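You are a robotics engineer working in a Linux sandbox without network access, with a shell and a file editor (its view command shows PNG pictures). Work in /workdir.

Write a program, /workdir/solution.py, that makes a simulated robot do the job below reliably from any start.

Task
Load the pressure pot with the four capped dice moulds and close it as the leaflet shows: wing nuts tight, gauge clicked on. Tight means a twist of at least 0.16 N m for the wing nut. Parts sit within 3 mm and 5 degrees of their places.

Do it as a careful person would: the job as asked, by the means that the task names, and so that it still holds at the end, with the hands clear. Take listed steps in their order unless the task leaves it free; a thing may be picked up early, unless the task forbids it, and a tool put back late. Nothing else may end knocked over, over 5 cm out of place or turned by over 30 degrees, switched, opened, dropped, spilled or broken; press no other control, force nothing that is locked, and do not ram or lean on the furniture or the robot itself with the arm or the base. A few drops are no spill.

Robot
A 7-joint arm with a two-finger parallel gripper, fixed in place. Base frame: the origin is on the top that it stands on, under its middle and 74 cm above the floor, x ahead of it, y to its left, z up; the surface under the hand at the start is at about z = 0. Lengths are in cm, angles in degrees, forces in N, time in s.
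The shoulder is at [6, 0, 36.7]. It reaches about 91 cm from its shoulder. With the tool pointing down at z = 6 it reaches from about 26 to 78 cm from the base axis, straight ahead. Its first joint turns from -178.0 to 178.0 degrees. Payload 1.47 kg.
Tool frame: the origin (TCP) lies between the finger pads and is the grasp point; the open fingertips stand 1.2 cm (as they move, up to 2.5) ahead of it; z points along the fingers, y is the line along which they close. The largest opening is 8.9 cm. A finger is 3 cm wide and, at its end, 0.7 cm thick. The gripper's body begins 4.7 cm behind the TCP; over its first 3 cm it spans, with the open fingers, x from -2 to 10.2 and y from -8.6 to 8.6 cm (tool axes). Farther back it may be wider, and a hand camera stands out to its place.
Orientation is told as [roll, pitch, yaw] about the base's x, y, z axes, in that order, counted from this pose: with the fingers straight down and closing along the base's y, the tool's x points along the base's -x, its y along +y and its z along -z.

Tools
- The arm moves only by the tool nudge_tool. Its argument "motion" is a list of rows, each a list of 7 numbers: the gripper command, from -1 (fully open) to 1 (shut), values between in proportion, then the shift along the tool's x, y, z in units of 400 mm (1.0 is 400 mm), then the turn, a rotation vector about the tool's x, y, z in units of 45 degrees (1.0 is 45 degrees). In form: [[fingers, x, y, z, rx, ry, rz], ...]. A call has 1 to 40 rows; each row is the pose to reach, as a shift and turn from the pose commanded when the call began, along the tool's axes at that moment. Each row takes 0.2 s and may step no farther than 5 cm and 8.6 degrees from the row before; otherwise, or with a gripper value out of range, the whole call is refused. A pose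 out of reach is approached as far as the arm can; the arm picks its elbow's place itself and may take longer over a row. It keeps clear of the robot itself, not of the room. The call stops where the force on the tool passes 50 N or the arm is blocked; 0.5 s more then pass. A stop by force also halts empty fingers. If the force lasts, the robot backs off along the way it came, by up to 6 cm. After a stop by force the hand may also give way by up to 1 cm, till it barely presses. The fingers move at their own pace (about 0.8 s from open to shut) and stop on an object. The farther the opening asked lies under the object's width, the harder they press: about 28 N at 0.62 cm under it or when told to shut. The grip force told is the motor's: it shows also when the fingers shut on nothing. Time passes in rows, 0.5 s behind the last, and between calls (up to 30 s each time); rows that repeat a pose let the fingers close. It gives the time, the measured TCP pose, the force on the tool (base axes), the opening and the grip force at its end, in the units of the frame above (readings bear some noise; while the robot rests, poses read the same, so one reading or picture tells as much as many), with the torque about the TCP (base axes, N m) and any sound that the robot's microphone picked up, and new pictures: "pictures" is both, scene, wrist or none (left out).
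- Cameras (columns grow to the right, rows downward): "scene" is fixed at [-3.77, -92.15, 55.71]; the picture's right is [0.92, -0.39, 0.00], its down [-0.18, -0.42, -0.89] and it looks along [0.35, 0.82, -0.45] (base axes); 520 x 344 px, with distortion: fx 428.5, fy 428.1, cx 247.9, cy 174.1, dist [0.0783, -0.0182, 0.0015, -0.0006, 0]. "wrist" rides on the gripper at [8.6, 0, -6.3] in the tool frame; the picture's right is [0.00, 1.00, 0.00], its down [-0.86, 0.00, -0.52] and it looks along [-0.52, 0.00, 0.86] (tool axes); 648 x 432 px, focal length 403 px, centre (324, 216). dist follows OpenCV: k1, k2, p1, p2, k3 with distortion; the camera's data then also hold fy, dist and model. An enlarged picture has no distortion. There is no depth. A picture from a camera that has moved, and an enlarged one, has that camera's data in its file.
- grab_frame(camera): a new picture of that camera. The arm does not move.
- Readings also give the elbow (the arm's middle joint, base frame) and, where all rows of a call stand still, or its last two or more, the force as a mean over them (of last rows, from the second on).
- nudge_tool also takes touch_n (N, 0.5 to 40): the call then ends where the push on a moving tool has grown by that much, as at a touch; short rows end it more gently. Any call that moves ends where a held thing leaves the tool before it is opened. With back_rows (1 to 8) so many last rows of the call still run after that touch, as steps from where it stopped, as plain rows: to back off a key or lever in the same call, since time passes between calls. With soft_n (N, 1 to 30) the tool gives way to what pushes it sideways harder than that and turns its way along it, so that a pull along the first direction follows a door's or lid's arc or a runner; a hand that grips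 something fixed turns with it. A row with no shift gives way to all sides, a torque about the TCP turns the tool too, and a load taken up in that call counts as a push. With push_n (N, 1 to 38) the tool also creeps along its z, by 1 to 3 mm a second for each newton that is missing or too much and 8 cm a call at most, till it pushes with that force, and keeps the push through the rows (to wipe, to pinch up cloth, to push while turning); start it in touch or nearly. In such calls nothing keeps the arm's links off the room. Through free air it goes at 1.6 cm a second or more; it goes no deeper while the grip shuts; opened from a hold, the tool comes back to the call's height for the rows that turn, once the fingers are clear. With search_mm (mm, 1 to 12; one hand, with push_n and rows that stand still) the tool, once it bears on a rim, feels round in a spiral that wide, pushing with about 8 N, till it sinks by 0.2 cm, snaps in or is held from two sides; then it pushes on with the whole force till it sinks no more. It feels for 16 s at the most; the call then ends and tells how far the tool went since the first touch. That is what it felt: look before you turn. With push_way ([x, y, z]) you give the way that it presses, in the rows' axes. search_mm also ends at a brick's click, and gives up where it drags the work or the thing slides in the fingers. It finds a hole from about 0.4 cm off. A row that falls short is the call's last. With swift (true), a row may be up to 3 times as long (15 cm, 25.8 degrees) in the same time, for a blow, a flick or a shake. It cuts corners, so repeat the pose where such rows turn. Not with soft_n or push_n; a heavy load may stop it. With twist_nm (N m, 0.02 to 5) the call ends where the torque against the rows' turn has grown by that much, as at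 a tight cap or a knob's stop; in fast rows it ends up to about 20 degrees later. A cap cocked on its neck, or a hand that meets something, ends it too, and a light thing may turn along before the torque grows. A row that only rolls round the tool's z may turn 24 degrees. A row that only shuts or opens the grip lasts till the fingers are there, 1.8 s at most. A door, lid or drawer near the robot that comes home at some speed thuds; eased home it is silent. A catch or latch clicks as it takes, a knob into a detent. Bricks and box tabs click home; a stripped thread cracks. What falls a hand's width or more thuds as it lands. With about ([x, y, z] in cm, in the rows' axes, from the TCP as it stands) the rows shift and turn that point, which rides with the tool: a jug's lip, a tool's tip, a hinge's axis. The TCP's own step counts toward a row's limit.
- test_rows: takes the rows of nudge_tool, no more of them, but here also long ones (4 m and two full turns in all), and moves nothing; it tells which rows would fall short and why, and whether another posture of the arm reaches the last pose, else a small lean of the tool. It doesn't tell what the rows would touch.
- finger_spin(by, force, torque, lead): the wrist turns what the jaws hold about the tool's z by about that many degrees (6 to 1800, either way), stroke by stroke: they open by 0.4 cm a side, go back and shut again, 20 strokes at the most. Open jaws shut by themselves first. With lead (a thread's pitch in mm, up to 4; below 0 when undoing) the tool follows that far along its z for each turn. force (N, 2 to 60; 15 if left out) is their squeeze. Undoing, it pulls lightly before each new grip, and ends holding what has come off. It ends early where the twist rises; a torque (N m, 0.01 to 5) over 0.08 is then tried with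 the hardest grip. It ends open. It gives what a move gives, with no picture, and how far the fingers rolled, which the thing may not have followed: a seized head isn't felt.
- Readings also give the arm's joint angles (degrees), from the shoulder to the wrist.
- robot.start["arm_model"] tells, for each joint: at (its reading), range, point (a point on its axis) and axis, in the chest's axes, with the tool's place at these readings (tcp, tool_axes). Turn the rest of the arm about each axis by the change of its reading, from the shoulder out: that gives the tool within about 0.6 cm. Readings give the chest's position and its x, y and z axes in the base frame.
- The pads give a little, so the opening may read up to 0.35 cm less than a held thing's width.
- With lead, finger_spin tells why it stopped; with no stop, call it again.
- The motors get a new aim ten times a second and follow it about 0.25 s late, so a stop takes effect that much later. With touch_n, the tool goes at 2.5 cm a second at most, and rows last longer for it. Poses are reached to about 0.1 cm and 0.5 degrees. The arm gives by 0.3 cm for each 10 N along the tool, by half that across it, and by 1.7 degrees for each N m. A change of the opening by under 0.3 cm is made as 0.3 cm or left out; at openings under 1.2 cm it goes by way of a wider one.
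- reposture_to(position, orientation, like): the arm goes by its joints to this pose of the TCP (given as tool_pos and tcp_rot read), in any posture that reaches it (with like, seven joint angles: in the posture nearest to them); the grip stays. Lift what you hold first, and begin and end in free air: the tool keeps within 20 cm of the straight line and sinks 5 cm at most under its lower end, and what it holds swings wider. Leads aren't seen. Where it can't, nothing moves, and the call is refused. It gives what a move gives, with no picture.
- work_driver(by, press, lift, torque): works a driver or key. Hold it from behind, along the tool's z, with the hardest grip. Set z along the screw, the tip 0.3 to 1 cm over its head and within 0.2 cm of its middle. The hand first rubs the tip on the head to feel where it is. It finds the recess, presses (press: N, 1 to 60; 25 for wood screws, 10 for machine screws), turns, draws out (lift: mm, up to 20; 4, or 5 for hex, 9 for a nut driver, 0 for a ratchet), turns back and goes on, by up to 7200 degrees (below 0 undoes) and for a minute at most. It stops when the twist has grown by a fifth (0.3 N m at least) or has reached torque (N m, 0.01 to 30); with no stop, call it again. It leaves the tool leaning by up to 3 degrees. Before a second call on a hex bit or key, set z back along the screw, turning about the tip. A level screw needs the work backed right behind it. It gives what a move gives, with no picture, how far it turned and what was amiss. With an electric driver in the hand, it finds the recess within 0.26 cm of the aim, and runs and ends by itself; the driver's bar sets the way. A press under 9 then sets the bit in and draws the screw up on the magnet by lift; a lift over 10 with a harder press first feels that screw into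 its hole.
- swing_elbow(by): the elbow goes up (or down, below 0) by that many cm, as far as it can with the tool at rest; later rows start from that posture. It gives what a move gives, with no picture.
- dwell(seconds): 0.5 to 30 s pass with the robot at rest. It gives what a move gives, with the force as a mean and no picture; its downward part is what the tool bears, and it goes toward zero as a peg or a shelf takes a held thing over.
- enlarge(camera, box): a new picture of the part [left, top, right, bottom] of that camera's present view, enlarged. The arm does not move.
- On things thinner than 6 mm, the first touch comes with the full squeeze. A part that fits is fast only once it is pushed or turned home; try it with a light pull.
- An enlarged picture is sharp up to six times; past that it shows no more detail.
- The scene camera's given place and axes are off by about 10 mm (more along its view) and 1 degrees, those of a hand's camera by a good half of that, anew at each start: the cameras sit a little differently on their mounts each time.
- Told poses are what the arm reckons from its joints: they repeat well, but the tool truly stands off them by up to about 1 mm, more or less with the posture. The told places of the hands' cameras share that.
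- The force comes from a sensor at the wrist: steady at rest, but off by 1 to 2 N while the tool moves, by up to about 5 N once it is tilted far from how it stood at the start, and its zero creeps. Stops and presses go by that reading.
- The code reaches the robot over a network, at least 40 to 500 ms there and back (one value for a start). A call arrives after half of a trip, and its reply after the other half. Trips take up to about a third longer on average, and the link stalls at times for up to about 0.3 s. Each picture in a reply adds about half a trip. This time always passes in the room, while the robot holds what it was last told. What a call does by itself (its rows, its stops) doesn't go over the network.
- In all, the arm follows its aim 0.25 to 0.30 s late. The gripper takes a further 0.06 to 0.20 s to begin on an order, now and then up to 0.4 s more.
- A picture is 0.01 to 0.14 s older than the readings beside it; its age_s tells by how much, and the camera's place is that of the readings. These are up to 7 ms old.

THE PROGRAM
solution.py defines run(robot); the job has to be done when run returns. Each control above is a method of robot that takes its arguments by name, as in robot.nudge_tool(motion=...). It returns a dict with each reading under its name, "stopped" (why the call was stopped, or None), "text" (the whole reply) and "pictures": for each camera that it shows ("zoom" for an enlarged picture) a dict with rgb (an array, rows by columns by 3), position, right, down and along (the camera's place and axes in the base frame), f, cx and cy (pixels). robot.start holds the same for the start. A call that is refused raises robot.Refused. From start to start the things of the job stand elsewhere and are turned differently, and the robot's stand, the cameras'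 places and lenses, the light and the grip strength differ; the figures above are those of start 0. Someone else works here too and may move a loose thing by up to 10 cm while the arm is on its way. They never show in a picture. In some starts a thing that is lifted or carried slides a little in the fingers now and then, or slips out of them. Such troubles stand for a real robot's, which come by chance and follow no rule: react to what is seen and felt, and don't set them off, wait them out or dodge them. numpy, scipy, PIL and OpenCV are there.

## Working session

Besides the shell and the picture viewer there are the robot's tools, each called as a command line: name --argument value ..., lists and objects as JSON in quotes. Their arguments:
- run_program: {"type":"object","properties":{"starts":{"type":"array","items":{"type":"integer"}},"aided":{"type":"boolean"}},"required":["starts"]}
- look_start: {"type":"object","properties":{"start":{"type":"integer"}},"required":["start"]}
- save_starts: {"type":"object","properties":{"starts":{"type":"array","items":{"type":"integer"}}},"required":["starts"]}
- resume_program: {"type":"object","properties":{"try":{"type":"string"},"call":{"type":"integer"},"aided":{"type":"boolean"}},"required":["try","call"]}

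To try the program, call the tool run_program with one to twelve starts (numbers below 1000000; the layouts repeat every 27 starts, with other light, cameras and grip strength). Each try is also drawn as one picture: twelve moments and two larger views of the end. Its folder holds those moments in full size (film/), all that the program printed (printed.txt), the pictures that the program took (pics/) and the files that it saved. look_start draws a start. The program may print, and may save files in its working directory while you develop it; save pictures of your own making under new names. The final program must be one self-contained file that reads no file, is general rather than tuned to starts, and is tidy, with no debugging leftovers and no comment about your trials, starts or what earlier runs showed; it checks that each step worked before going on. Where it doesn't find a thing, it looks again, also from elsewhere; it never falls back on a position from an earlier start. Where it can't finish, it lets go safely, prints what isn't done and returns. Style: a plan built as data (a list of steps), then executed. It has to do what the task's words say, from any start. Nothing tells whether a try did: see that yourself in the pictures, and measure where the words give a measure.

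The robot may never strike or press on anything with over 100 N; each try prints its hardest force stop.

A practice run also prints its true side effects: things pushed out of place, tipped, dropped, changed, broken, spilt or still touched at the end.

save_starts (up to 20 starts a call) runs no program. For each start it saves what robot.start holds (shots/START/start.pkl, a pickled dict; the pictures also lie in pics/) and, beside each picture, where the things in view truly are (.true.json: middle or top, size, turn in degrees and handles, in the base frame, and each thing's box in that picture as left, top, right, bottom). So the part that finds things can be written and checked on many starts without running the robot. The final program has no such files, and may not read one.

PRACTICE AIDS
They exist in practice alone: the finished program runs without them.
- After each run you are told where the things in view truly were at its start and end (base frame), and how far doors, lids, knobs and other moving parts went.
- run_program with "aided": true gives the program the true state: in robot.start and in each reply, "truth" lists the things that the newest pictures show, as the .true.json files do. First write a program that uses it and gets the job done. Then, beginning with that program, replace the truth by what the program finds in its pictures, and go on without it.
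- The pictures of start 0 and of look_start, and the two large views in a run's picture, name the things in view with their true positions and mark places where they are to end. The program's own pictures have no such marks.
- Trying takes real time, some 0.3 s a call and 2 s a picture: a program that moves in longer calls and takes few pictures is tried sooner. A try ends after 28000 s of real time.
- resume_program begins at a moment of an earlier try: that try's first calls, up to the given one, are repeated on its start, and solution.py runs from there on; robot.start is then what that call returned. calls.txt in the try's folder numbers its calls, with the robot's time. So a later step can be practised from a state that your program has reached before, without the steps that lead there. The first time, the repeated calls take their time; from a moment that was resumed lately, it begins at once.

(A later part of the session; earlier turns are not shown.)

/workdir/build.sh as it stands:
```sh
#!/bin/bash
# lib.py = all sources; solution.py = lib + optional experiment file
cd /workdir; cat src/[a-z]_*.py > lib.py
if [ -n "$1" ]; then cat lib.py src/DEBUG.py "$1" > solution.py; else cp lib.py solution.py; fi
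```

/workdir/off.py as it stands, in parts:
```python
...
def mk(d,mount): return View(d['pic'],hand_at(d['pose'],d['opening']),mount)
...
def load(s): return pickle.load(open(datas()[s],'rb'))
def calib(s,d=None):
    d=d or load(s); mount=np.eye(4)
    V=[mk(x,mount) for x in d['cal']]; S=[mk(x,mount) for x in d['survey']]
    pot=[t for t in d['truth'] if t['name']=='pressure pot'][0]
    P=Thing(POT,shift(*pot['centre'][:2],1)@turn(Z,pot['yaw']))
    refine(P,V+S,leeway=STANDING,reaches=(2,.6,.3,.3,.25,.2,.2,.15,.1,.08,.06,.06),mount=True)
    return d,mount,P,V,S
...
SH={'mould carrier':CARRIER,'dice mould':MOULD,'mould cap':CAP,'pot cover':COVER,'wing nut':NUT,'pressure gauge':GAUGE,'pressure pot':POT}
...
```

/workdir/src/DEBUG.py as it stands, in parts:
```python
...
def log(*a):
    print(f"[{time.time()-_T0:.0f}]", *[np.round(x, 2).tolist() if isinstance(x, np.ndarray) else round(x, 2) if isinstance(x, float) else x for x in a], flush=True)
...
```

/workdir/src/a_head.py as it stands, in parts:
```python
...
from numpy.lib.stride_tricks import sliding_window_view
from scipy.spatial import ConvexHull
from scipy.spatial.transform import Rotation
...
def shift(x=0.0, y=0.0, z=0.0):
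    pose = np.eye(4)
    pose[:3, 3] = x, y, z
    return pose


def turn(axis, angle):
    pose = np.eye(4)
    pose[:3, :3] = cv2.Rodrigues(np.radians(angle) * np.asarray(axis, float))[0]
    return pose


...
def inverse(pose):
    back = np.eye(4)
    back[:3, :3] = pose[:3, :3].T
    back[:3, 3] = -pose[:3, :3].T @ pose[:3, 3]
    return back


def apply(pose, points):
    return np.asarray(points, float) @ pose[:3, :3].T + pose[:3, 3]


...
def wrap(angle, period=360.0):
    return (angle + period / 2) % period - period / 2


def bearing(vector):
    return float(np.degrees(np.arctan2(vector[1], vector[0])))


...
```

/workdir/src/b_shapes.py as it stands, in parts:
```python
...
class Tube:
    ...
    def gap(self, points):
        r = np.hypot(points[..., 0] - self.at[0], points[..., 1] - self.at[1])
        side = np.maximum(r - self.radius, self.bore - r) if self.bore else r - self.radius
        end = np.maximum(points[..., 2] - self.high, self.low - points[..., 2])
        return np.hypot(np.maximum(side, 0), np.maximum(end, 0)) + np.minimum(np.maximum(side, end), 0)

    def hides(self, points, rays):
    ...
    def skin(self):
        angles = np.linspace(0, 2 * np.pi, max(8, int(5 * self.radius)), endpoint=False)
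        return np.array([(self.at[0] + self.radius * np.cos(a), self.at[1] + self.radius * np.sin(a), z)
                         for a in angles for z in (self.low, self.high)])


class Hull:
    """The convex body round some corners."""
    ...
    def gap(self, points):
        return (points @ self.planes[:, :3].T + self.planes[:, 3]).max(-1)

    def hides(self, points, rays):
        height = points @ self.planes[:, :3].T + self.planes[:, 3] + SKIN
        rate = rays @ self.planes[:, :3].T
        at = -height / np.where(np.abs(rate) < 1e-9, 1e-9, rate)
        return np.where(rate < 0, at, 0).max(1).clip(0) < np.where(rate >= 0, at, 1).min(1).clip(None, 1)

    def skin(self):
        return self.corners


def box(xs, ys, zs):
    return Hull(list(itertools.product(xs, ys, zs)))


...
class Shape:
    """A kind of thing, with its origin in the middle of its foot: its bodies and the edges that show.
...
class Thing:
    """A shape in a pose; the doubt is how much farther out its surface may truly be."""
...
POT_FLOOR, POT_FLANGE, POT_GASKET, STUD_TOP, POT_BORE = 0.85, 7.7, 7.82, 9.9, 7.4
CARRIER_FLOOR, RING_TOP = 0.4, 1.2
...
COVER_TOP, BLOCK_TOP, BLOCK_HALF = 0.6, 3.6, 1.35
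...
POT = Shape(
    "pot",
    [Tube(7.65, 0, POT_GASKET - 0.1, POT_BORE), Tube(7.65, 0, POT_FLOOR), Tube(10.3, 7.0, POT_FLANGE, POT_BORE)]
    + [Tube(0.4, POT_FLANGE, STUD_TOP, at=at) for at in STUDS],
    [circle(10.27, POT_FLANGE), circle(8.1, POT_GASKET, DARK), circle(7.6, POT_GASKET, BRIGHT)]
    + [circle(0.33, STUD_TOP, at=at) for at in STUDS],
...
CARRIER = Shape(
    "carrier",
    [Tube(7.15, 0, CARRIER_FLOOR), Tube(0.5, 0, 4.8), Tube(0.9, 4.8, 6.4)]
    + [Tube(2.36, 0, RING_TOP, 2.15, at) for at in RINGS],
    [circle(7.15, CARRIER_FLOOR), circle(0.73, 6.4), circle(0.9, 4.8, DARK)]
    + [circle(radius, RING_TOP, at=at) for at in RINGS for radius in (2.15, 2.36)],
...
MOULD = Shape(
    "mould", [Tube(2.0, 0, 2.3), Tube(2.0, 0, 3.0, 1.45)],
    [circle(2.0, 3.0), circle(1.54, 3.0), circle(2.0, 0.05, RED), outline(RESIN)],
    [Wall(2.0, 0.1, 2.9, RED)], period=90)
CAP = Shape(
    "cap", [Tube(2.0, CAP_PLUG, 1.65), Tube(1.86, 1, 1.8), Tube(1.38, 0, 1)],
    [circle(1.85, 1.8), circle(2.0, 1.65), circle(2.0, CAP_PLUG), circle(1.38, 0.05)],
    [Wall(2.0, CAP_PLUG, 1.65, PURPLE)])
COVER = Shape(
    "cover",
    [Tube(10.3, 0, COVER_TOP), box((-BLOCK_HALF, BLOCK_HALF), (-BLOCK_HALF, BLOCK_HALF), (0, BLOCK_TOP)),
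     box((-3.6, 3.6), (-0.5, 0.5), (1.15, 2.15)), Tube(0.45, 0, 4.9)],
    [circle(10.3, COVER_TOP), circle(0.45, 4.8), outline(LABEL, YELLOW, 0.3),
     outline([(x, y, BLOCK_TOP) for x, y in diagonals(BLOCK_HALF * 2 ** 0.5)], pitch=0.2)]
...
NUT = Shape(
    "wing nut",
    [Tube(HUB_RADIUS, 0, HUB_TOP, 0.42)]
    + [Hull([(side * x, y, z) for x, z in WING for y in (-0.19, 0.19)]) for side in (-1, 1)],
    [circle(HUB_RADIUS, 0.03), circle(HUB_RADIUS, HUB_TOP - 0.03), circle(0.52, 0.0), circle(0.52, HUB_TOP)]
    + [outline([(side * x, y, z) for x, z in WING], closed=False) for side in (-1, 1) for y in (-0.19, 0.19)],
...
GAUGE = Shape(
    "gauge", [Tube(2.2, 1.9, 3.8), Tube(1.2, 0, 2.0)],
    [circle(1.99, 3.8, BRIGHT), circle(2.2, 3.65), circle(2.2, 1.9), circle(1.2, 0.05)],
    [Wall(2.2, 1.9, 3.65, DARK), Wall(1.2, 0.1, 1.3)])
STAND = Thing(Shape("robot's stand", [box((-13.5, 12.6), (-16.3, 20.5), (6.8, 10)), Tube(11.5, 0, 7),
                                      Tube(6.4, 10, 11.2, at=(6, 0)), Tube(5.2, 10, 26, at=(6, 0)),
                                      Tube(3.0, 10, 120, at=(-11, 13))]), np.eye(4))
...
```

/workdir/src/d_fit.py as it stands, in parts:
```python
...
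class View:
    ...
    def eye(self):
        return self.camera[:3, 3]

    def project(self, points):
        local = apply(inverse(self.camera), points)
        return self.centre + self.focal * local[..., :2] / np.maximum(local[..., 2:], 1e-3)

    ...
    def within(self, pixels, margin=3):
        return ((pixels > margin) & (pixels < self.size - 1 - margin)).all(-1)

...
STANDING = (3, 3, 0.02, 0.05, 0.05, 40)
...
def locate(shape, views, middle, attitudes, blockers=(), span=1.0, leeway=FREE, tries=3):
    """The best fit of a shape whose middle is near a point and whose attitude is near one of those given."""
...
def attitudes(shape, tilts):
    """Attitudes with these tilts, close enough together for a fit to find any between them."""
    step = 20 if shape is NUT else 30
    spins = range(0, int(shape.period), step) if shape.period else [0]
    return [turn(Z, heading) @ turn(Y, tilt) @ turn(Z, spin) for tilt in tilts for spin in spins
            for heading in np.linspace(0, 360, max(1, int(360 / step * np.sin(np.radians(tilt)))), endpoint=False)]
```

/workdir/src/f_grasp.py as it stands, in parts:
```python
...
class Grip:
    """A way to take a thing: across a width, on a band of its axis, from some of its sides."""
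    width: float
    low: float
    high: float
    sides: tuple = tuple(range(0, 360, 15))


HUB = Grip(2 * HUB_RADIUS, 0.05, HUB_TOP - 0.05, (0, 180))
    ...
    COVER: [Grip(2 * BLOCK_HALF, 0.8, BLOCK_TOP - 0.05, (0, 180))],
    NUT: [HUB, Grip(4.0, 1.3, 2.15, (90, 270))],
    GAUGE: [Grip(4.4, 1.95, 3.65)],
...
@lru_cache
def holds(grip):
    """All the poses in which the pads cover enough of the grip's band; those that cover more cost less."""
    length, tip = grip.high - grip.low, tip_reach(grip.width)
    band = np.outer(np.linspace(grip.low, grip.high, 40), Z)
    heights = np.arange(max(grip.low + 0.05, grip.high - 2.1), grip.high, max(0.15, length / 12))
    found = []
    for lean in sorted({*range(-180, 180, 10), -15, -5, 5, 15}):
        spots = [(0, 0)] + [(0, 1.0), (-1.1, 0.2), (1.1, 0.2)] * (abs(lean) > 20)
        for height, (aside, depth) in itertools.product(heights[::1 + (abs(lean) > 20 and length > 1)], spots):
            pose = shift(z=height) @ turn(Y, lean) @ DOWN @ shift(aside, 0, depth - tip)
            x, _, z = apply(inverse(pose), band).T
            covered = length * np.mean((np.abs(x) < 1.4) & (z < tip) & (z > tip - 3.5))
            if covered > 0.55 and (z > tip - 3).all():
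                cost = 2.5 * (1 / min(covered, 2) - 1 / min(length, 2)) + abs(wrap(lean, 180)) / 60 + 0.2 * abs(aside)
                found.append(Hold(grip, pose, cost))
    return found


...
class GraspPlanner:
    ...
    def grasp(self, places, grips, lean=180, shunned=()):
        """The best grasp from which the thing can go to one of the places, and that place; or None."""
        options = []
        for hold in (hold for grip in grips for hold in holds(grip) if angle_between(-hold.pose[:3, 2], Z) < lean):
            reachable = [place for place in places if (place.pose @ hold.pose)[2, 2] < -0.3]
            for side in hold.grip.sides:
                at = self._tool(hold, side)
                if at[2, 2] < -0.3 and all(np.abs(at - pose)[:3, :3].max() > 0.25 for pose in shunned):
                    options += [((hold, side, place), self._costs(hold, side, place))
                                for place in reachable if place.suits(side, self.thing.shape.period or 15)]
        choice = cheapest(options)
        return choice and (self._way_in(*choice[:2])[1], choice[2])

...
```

View /workdir/pics/m.png

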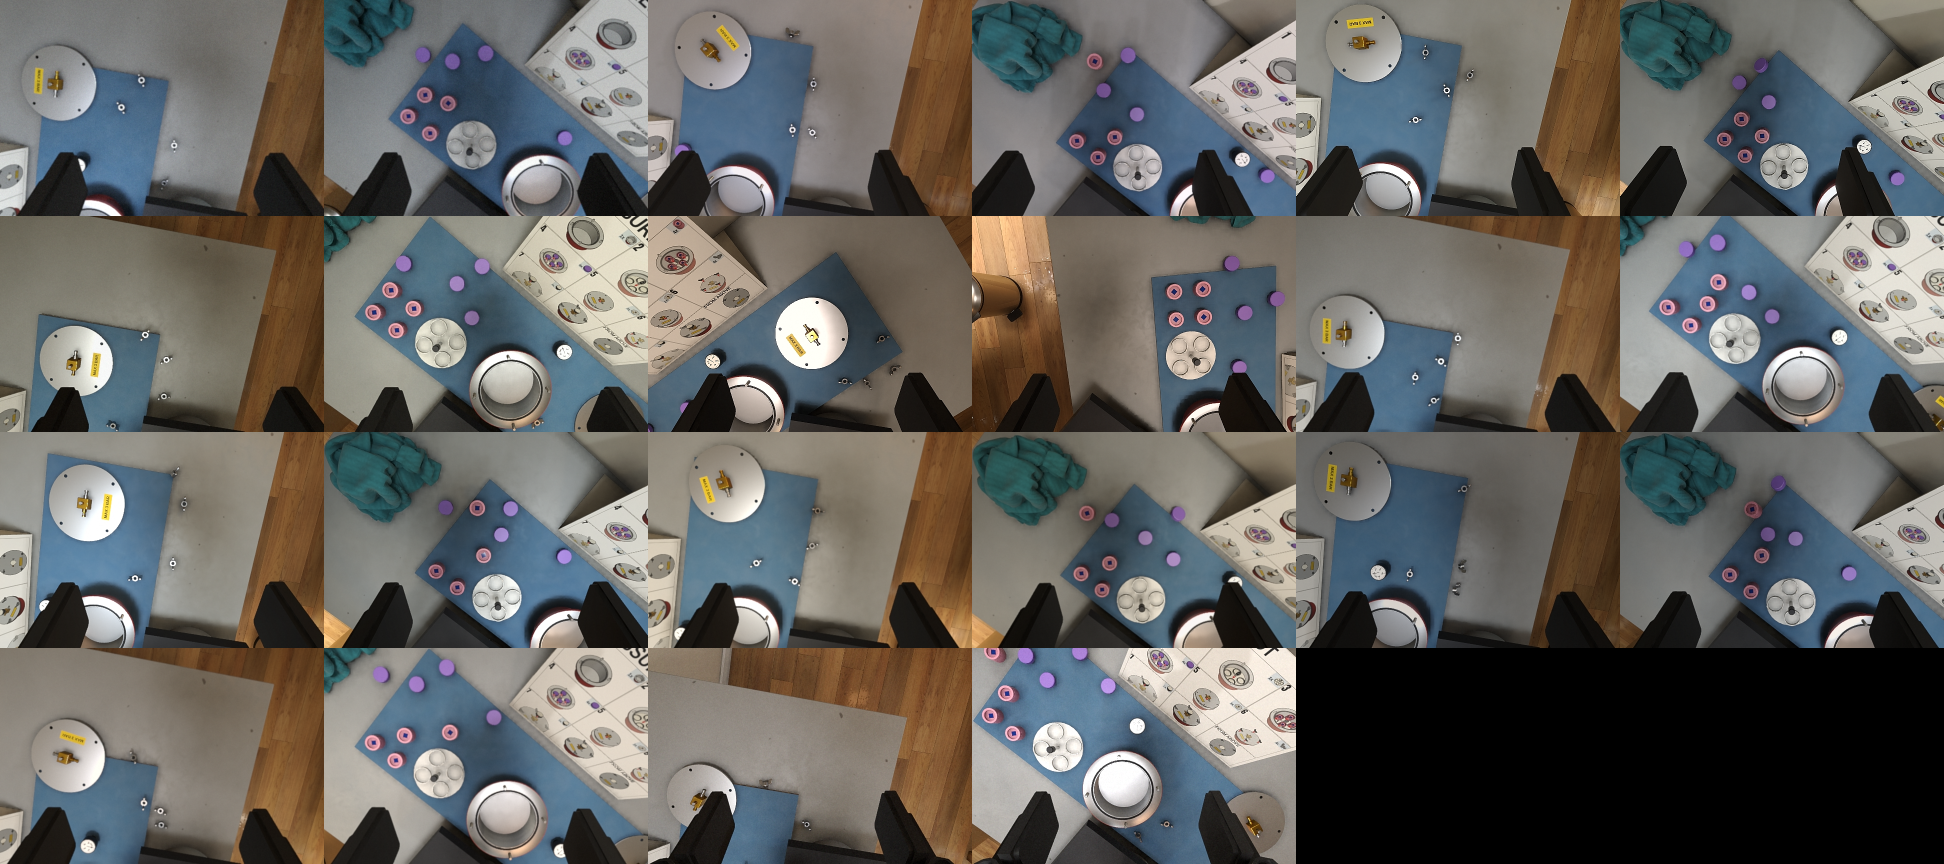

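```bash
cd /workdir && grep -h -A12 'teal t-shirt' shots/3/pics/*.true.json | tr -d ' \n' | grep -o '"name":"tealt-shirt"[^}]*' | head -1; grep -h -o '"name": "blue carrying board"[^}]*' shots/{10,13,26}/pics/*.true.json | head -3; python3 - <<'E'
s=open('src/a_head.py').read()
s=s.replace("from scipy.spatial import ConvexHull","from scipy.signal import fftconvolve\nfrom scipy.spatial import ConvexHull")
open('src/a_head.py','w').write(s)
s=open('src/b_shapes.py').read()
s=s.replace("max(8, int(5 * self.radius))","max(16, int(5 * self.radius))")
open('src/b_shapes.py','w').write(s)
s=open('src/f_grasp.py').read()
s=s.replace('''    """A way to take a thing: across a width, on a band of its axis, from some of its sides."""
    width: float
    low: float
    high: float
    sides: tuple = tuple(range(0, 360, 15))
''','''    """A way to take a thing: across a width, on an upright band (on its axis or aside), from some of its sides."""
    width: float
    low: float
    high: float
    sides: tuple = tuple(range(0, 360, 15))
    aside: float = 0.0
''')
s=s.replace("NUT: [HUB, Grip(4.0, 1.3, 2.15, (90, 270))],","NUT: [HUB, Grip(4.0, 1.3, 2.15, (90, 270)), *(Grip(0.38, 1.0, 2.1, (0, 180), aside) for aside in (-1.5, 1.5))],")
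s=s.replace("def holds(grip):","def holds(shape, grip):").replace("holds(grip) if","holds(self.thing.shape, grip) if")
s=s.replace("band = np.outer(np.linspace(grip.low, grip.high, 40), Z)","band = np.outer(np.linspace(grip.low, grip.high, 40), Z) + grip.aside * X\n    wider = apply(turn(Z, -grip.sides[0]), shape.skin)\n    wider = wider[np.abs(wider[:, 1]) > grip.width / 2 + 0.05] if grip.aside else wider[:0]")
s=s.replace("pose = shift(z=height) @ turn(Y, lean)","pose = shift(grip.aside, 0, height) @ turn(Y, lean)")
s=s.replace("            if covered > 0.55 and (z > tip - 3).all():","            x, _, beyond = apply(inverse(pose), wider).T\n            if covered > 0.55 and (z > tip - 3).all() and ((np.abs(x) > 1.7) | (beyond > tip + 0.2)).all():")
open('src/f_grasp.py','w').write(s)
E
cat > src/g_find.py <<'E'


# ---------------------------------------------------------------- finding things in views from above

PITCH = 0.2
GRID = np.stack(np.meshgrid(np.arange(-40, 84, PITCH), np.arange(-88, 88, PITCH)), -1)
HUES = {"grey": (0.02, -0.05), "board": (-0.3, 0.18), MOULD: (0.36, 0.1), CAP: (0.25, 0.45),
        "cloth": (-0.85, 0.0), "wood": (0.3, -0.35), "red": (0.95, 0.0)}
RIMS = {POT: (7.85, POT_GASKET), COVER: (10.3, COVER_TOP), CARRIER: (7.15, CARRIER_FLOOR), GAUGE: (2.0, 3.8)}
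BOARD_TOP = 1.0


def blurred(chart, cm):
    return cv2.GaussianBlur(chart.astype(np.float32), (0, 0), cm / PITCH)


def flatten(view, z, blockers):
    """The view's log colours laid on the grid at a height, and where it sees the grid."""
    points = np.dstack([GRID, np.full(GRID.shape[:2], z)])
    pixels = view.project(points)
    colours = cv2.remap(np.log(cv2.GaussianBlur(view.rgb.astype(np.float32), (0, 0), 0.7) + 8),
                        pixels.astype(np.float32), None, cv2.INTER_LINEAR, borderMode=cv2.BORDER_REPLICATE)
    seen, points = view.within(pixels[2::4, 2::4]), points[2::4, 2::4]
    for thing in [view.hand, *blockers]:
        if seen.any():
            seen[seen] = ~thing.hides(points[seen], view.eye)
    seen = cv2.erode(seen.astype(np.uint8), np.ones((3, 3), np.uint8))
    return colours, cv2.resize(seen, GRID.shape[1::-1], interpolation=cv2.INTER_NEAREST) > 0


def hue_chart(views, hue, z, blockers):
    """For each cell of the grid, the share of the views that show this hue there."""
    hits, looks = 0, 1e-3
    for view in views:
        colours, seen = flatten(view, z, blockers)
        chroma = blurred(colours[..., ::2] - colours[..., 1:2], 0.25)[seen]
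        nearest = np.argmin([np.hypot(*(chroma - value).T) for value in HUES.values()], axis=0)
        hit = np.zeros(seen.shape)
        hit[seen] = nearest == list(HUES).index(hue)
        hits, looks = hits + hit, looks + seen
    return hits / looks


def edge_chart(view, z, blockers):
    """The view's edges on the grid as complex numbers: their clearness and twice their direction."""
    colours, seen = flatten(view, z, blockers)
    slopes = cv2.Sobel(colours, cv2.CV_32F, 1, 0) + 1j * cv2.Sobel(colours, cv2.CV_32F, 0, 1)
    edges = (slopes * slopes).sum(2) * seen
    grain = np.median(np.abs(edges[seen])) if seen.any() else 0
    return edges / (np.abs(edges) + 0.4 + 12 * grain), seen


def peaks(chart, least, spacing, count):
    """The highest points of a chart, some way apart: their places and heights."""
    chart, found = chart.copy(), []
    while len(found) < count and chart.max() > least:
        place = GRID[np.unravel_index(chart.argmax(), chart.shape)]
        found.append((place, float(chart.max())))
        chart[np.hypot(GRID[..., 0] - place[0], GRID[..., 1] - place[1]) < spacing] = 0
    return found


def patches(chart, least_area):
    """The outlines of the large patches of a chart, the largest first."""
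    outlines = cv2.findContours((blurred(chart, 0.4) > 0.5).astype(np.uint8), cv2.RETR_EXTERNAL, cv2.CHAIN_APPROX_NONE)[0]
    outlines = sorted((line for line in outlines if cv2.contourArea(line) * PITCH ** 2 > least_area), key=cv2.contourArea)
    return [GRID[line[:, 0, 1], line[:, 0, 0]].astype(np.float32) for line in outlines[::-1]]


def find_board(views):
    """The board, with its x axis across it and away from the robot, or None."""
    pieces = patches(hue_chart(views, "board", BOARD_TOP, [STAND]), 120)
    if not pieces:
        return None
    middle, sizes, angle = cv2.minAreaRect(np.vstack(pieces))
    pose = shift(*middle) @ turn(Z, angle + 90 * (sizes[0] > sizes[1]))
    pose = pose @ turn(Z, 180 * (pose[:2, 0] @ middle < 0))
    half_depth, half_length = sorted(np.divide(sizes, 2) + 0.1)
    return Thing(Shape("board", [box((-half_depth, half_depth), (-half_length, half_length), (0, BOARD_TOP))]), pose)


def find_room(views, board):
    """What stands round the board: the leaflet that leans behind it, the wall beyond and any heap of cloth."""
    back = board.pose @ shift(board.shape.skin[:, 0].max())
    leaflet = Hull([(x, y, z) for y in (-25.5, 25.5) for x, z in ((1.2, 0), (11.5, 28), (25, 28), (25, 0))])
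    room = [Thing(Shape("leaflet", [leaflet]), back), Thing(Shape("wall", [box((21, 60), (-150, 150), (0, 150))]), back)]
    for line in patches(hue_chart(views, "cloth", 2.0, [STAND, *room]), 30):
        corners = cv2.approxPolyDP(cv2.convexHull(line), 0.5, True)[:, 0]
        middle = corners.mean(0)
        heap = Hull([(*(corner - middle) * share, z) for corner in corners for share, z in ((1, 0), (1, 3), (0.7, 8))])
        room.append(Thing(Shape("cloth", [heap]), shift(*middle), doubt=0.5))
    return room


def find_round(shape, views, blockers, area):
    """The best fit of a thing that stands upright and shows a round rim, or None."""
    radius, height = RIMS[shape]
    steps = np.arange(-int(radius / PITCH) - 4, int(radius / PITCH) + 5) * PITCH
    offsets = steps + 1j * steps[:, None]
    band = np.exp(-((np.abs(offsets) - radius) / 0.35) ** 2)
    kernel = band * np.exp(-2j * np.angle(offsets)) / band.sum()
    votes = [fftconvolve(edge_chart(view, BOARD_TOP + height, blockers)[0], kernel, "same").real for view in views]
    best = None
    for place, _ in peaks(np.max(votes, 0) * area, 0.06, 3, 3):
        cell = np.round((place - GRID[0, 0]) / PITCH).astype(int)
        view = views[np.argmax([vote[cell[1], cell[0]] for vote in votes])]
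        thing = locate(shape, [view], np.r_[place, BOARD_TOP + shape.height / 2], attitudes(shape, (0,)),
                       blockers, 0.8, STANDING)
        best = thing if not best or thing.score > best.score else best
    return best and replace(best, doubt=0.3)


def sighting(shape, place, score):
    return Thing(shape, shift(*place, BOARD_TOP), 0.6, score)


def find_coloured(shape, views, blockers, area, count):
    """The likeliest places of moulds or caps, by their colour."""
    chart = blurred(hue_chart(views, shape, shape.height, blockers), 1.0) * area
    return [sighting(shape, *peak) for peak in peaks(chart, 0.3, 3.4, count)]


def find_small(views, blockers, area, count):
    """The likeliest places of other small things: where edges of all directions lie together."""
    total, looks = 0, 0
    for view in views:
        edges, seen = edge_chart(view, BOARD_TOP + 0.5, blockers)
        total = total + seen * (blurred(np.abs(edges), 0.9) - np.hypot(blurred(edges.real, 0.9), blurred(edges.imag, 0.9)))
        looks = looks + seen
    return [sighting(NUT, *peak) for peak in peaks(total / np.maximum(looks, 1) * area, 0.06, 3.2, count)]
E
sed -i 's/step = 20 if shape is NUT else 30/step = {NUT: 20, POT: 6, COVER: 10, CARRIER: 15}.get(shape, 30)/' src/d_fit.py
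./build.sh; cat > t12.py <<'E'
from off import *
ims=[]
for s in map(int,sys.argv[1:]):
    d=load(s); S0=[mk(x,np.eye(4)) for x in d['survey']]; t0=time.time()
    tr=lambda n:[np.array(t['centre']) for t in d['truth'] if SH.get(t['name']) is n]
    def err(t):
        c=tr(t.shape); return round(float(min([np.linalg.norm((t.middle-x)[:2]) for x in c]+[99])),1)
    B=find_board(S0); R=find_room(S0,B)
    area=B.gap(np.dstack([GRID,0*GRID[...,0]+.5])*(1,1,1))<20
    area=(B.shape.solids[0].gap(apply(inverse(B.pose),np.dstack([GRID,0*GRID[...,0]+.5])))<20)
    P=find_round(POT,S0,[STAND]+R,area)
    line=f'{s} board {B.pose[:2,3]} {bearing(B.pose[:3,0]):.1f} {B.shape.skin.max(0)[:2]*2} room{len(R)} pot {err(P)} {P.score:.2f} yaw{wrap(bearing(P.pose[:3,0]),90):.0f}'
    d,mount,P,V,S=calib(s,d); S=S+V[:3]
    B=find_board(S); R=find_room(S,B); bl=[STAND,*R,P]
    line+=f' board {B.pose[:2,3]} {B.shape.skin.max(0)[:2]*2}'
    for sh in (COVER,CARRIER,GAUGE):
        T=find_round(sh,S,bl,area); bl.append(T); ty=[t['yaw'] for t in d['truth'] if SH.get(t['name']) is sh]
        line+=f' {sh.name} {err(T)} {T.score:.2f}'+(f' y{wrap(bearing(T.pose[:3,0])-ty[0],sh.period):.0f}' if ty and sh.period else '')
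    for sh in (MOULD,CAP):
        L=find_coloured(sh,S,bl,area,6); line+=f'\n   {sh.name} '+' '.join(f'{err(t)}/{t.score:.2f}' for t in L); bl+=L[:4]
    a2=area&(np.min([t.gap(np.dstack([GRID,0*GRID[...,0]+2])) for t in bl[1:]],0)>1.0)
    L=find_small(S,bl,a2,9); line+=f'\n   nuts({len(tr(NUT))}) '+' '.join(f'{err(t)}/{t.score:.2f}'+(str(t.middle[:2].round(0)) if err(t)>1.5 else '') for t in L)
    print(line,f'{time.time()-t0:.0f}s',flush=True)
E
python3 t12.py 0 2 4 5 8 > o1.txt & python3 t12.py 10 11 14 15 23 26 > o2.txt; wait; cat o1.txt o2.txt
```

```text
"name":"tealt-shirt","centre":[30.7,56.8,4.6],"corners":[[18.8,50.0,0.4],[41.7,46.6,0.3],[39.7,60.1,0.1],[23.3,66.6,0.5]],"top_z":13.5,"own_corners":[[31.2,59.6,4.6],[21.4,55.8,0.1],[29.0,59.4,0.1],[38.0,44.9,0.1]],"lies_open":0.12,"neck":[29.5,53.9,0.7],"box":[63,226,144,298]
"name": "blue carrying board", "centre": [30.0, 10.0, 0.5], "size": [88.0, 34.0, 1.0], "yaw": -90.0, "tilt": 0, "foot_top_z": [0.0, 1.0], "box": [78, 129, 293, 324]
"name": "blue carrying board", "centre": [30.0, 10.0, 0.5], "size": [88.0, 34.0, 1.0], "yaw": -90.0, "tilt": 0, "foot_top_z": [0.0, 1.0], "box": [168, 0, 648, 99]
"name": "blue carrying board", "centre": [30.0, -10.0, 0.5], "size": [88.0, 34.0, 1.0], "yaw": -90.0, "tilt": 0, "foot_top_z": [0.0, 1.0], "box": [115, 154, 403, 338]
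0 board [30.05 -0.3 ] -1.3 [35.25 89.57] room3 pot 0.9 0.69 yaw-0 board [30.   0.1] [34.6 88.4] cover 0.1 0.82 y0 carrier 0.2 0.55 y-1 gauge 0.1 0.63
   mould 0.7/0.71 0.8/0.70 1.1/0.70 0.9/0.66 2.7/0.45 2.3/0.44
   cap 0.3/0.92 0.3/0.92 0.1/0.91 0.1/0.90
   nuts(4) 0.2/0.68 0.7/0.60 0.1/0.55 0.4/0.53 8.5/0.44[12. -6.] 34.2/0.40[13. 20.] 3.5/0.35[ 13. -14.] 7.0/0.23[ 13. -43.] 34.7/0.21[ 2. 20.] 24s
2 board [30.02 -9.38] 1.3 [34.55 88.44] room3 pot 1.1 0.76 yaw1 board [ 30. -10.] [34.2 88.2] cover 0.2 0.83 y1 carrier 0.1 0.69 y0 gauge 0.1 0.62
   mould 1.1/0.74 0.9/0.69 0.9/0.69 0.6/0.66 2.3/0.49 2.5/0.35
   cap 0.1/0.93 0.3/0.92 0.2/0.92 0.0/0.91
   nuts(4) 0.1/0.66 0.3/0.60 0.6/0.59 0.9/0.48 49.2/0.39[10. 19.] 19.1/0.32[ 11. -11.] 52.7/0.29[13. 22.] 63.7/0.25[14. 33.] 6.5/0.24[ 14. -53.] 19s
4 board [30.06 -9.36] 1.2 [34.4  88.44] room3 pot 1.2 0.60 yaw0 board [ 30.  -10.1] [34.2 88.4] cover 0.3 0.60 y5 carrier 0.0 0.73 y0 gauge 0.3 0.61
   mould 1.2/0.72 0.7/0.70 0.8/0.67 0.5/0.62 2.2/0.52 2.6/0.30
   cap 0.0/0.91 0.3/0.90 0.1/0.89 0.0/0.86
   nuts(4) 0.3/0.67 0.4/0.63 0.2/0.60 0.2/0.51 51.9/0.31[10. 19.] 23.1/0.30[  9. -12.] 54.5/0.30[13. 22.] 65.4/0.26[14. 33.] 8.2/0.24[ 14. -54.] 18s
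5 board [29.53 10.01] -0.8 [35.54 87.87] room2 pot 1.0 0.52 yaw-0 board [30.2 10. ] [34.2 88.2] cover 0.1 0.82 y-0 carrier 0.1 0.67 y0 gauge 40.9 0.63
   mould 1.0/0.72 0.9/0.71 0.5/0.68 2.5/0.48
   cap 0.3/0.90 0.4/0.90 0.1/0.90 0.3/0.89
   nuts(4) 73.3/0.69[30. 68.] 0.1/0.68 0.4/0.58 0.2/0.58 0.1/0.56 27.5/0.50[13. 21.] 24.0/0.42[44.  5.] 3.3/0.41[ 10. -13.] 73.9/0.41[27. 69.] 18s
8 board [ 28.14 -14.15] -45.5 [34.24 88.18] room3 pot 0.6 0.85 yaw-44 board [ 28.33 -14.16] [33.86 87.86] cover 0.0 0.56 y5 carrier 0.1 0.69 y-0 gauge 42.4 0.61
   mould 0.9/0.74 0.8/0.73 0.9/0.73 2.5/0.42 2.6/0.39 2.5/0.36
   cap 0.1/0.91 0.1/0.91 0.2/0.91 0.1/0.88
   nuts(4) 0.8/0.64 0.7/0.62 84.7/0.62[70. 26.] 0.2/0.60 0.6/0.54 38.0/0.48[ 38. -23.] 83.3/0.39[71. 21.] 35.3/0.30[ 35. -25.] 5.7/0.27[-14. -33.] 27s
10 board [30.07 10.12] -0.5 [34.97 88.86] room2 pot 0.3 0.63 yaw-1 board [30.  10.2] [34.2 88.2] cover 0.1 0.61 y5 carrier 0.1 0.66 y0 gauge 39.5 0.60
   mould 0.4/0.73 0.8/0.73 0.6/0.69 2.6/0.36
   cap 0.2/0.92 0.2/0.90 0.2/0.90 0.1/0.90
   nuts(4) 0.5/0.69 82.8/0.65[30. 68.] 0.2/0.62 0.2/0.62 0.1/0.59 32.1/0.46[12. 18.] 82.5/0.43[27. 68.] 7.6/0.38[13. -7.] 36.9/0.37[43. 11.] 22s
11 board [ 30.02 -10.23] -0.6 [34.93 89.03] room3 pot 0.7 0.76 yaw1 board [29.9 -9.8] [34.4 88.2] cover 0.0 0.87 y-0 carrier 0.1 0.71 y0 gauge 48.2 0.64
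   mould 0.7/0.74 0.6/0.71 0.7/0.68 2.7/0.43 2.9/0.41 2.7/0.34
   cap 0.4/0.91 0.2/0.91 0.3/0.90 0.1/0.89
   nuts(4) 0.2/0.61 0.5/0.58 0.4/0.55 0.5/0.53 25.2/0.45[ 42. -14.] 47.7/0.42[13. 23.] 18.7/0.34[12. -7.] 45.0/0.30[11. 20.] 15.2/0.27[ 10. -12.] 18s
14 board [29.8 -9.7] -0.0 [33.8 87.2] room3 pot 0.1 0.63 yaw-0 board [30.1 -9.9] [34. 88.] cover 0.2 0.55 y5 carrier 0.2 0.68 y-0 gauge 42.4 0.65
   mould 0.5/0.79 0.3/0.78 0.3/0.73 3.1/0.44 2.9/0.41 3.1/0.31
   cap 0.3/0.91 0.3/0.91 0.2/0.90 0.1/0.87
   nuts(4) 0.1/0.63 0.4/0.62 0.5/0.56 0.5/0.50 46.9/0.50[13. 22.] 30.2/0.41[45. -5.] 14.0/0.33[ 11. -11.] 58.1/0.27[14. 34.] 8.2/0.25[ 14. -53.] 22s
15 board [ 29.4 -10.1] -0.0 [35.  87.6] room3 pot 0.7 0.56 yaw0 board [ 29.9 -10. ] [34.4 88.2] cover 0.1 0.79 y-0 carrier 0.1 0.70 y0 gauge 0.1 0.67
   mould 0.9/0.73 0.8/0.71 0.8/0.71 0.8/0.71 2.7/0.48 2.5/0.36
   cap 0.0/0.91 0.1/0.91 0.0/0.90 0.0/0.88
   nuts(4) 0.1/0.66 0.1/0.61 0.8/0.60 1.2/0.58 44.8/0.44[13. 22.] 9.2/0.38[ 13. -14.] 16.1/0.28[12. -7.] 11.4/0.27[ 11. -11.] 56.3/0.27[14. 34.] 21s
23 board [29.52  9.9 ] -0.3 [34.73 87.65] room2 pot 0.6 0.72 yaw-0 board [29.87  9.91] [34.27 88.08] cover 0.1 0.85 y0 carrier 0.1 0.64 y0 gauge 0.1 0.63
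   mould 0.6/0.78 0.7/0.75 0.9/0.75 0.9/0.74 2.7/0.44 2.5/0.35
   cap 0.1/0.92 0.3/0.91 0.1/0.90 0.2/0.89
   nuts(4) 87.2/0.68[30. 68.] 0.4/0.67 0.4/0.63 0.5/0.59 0.2/0.58 35.3/0.52[12. 18.] 3.1/0.46[ 10. -14.] 87.5/0.43[26. 69.] 11.0/0.37[13. -7.] 23s
26 board [30.09 19.85] 0.9 [33.81 88.24] room2 pot 0.6 0.36 yaw1 board [30.  20.1] [34.2 88. ] cover 0.1 0.79 y0 carrier 0.1 0.66 y0 gauge 0.0 0.70
   mould 1.1/0.76 0.9/0.70 0.7/0.66 2.3/0.61 2.3/0.57 2.5/0.37
   cap 0.3/0.91 0.2/0.91 0.2/0.91 0.6/0.72
   nuts(4) 0.4/0.59 0.8/0.56 0.6/0.56 0.2/0.55 15.0/0.43[13. 21.] 9.1/0.31[13. -7.] 2.4/0.31[ 26. -26.] 62.7/0.29[31. 67.] 9.5/0.27[ 14. -24.] 17s
```

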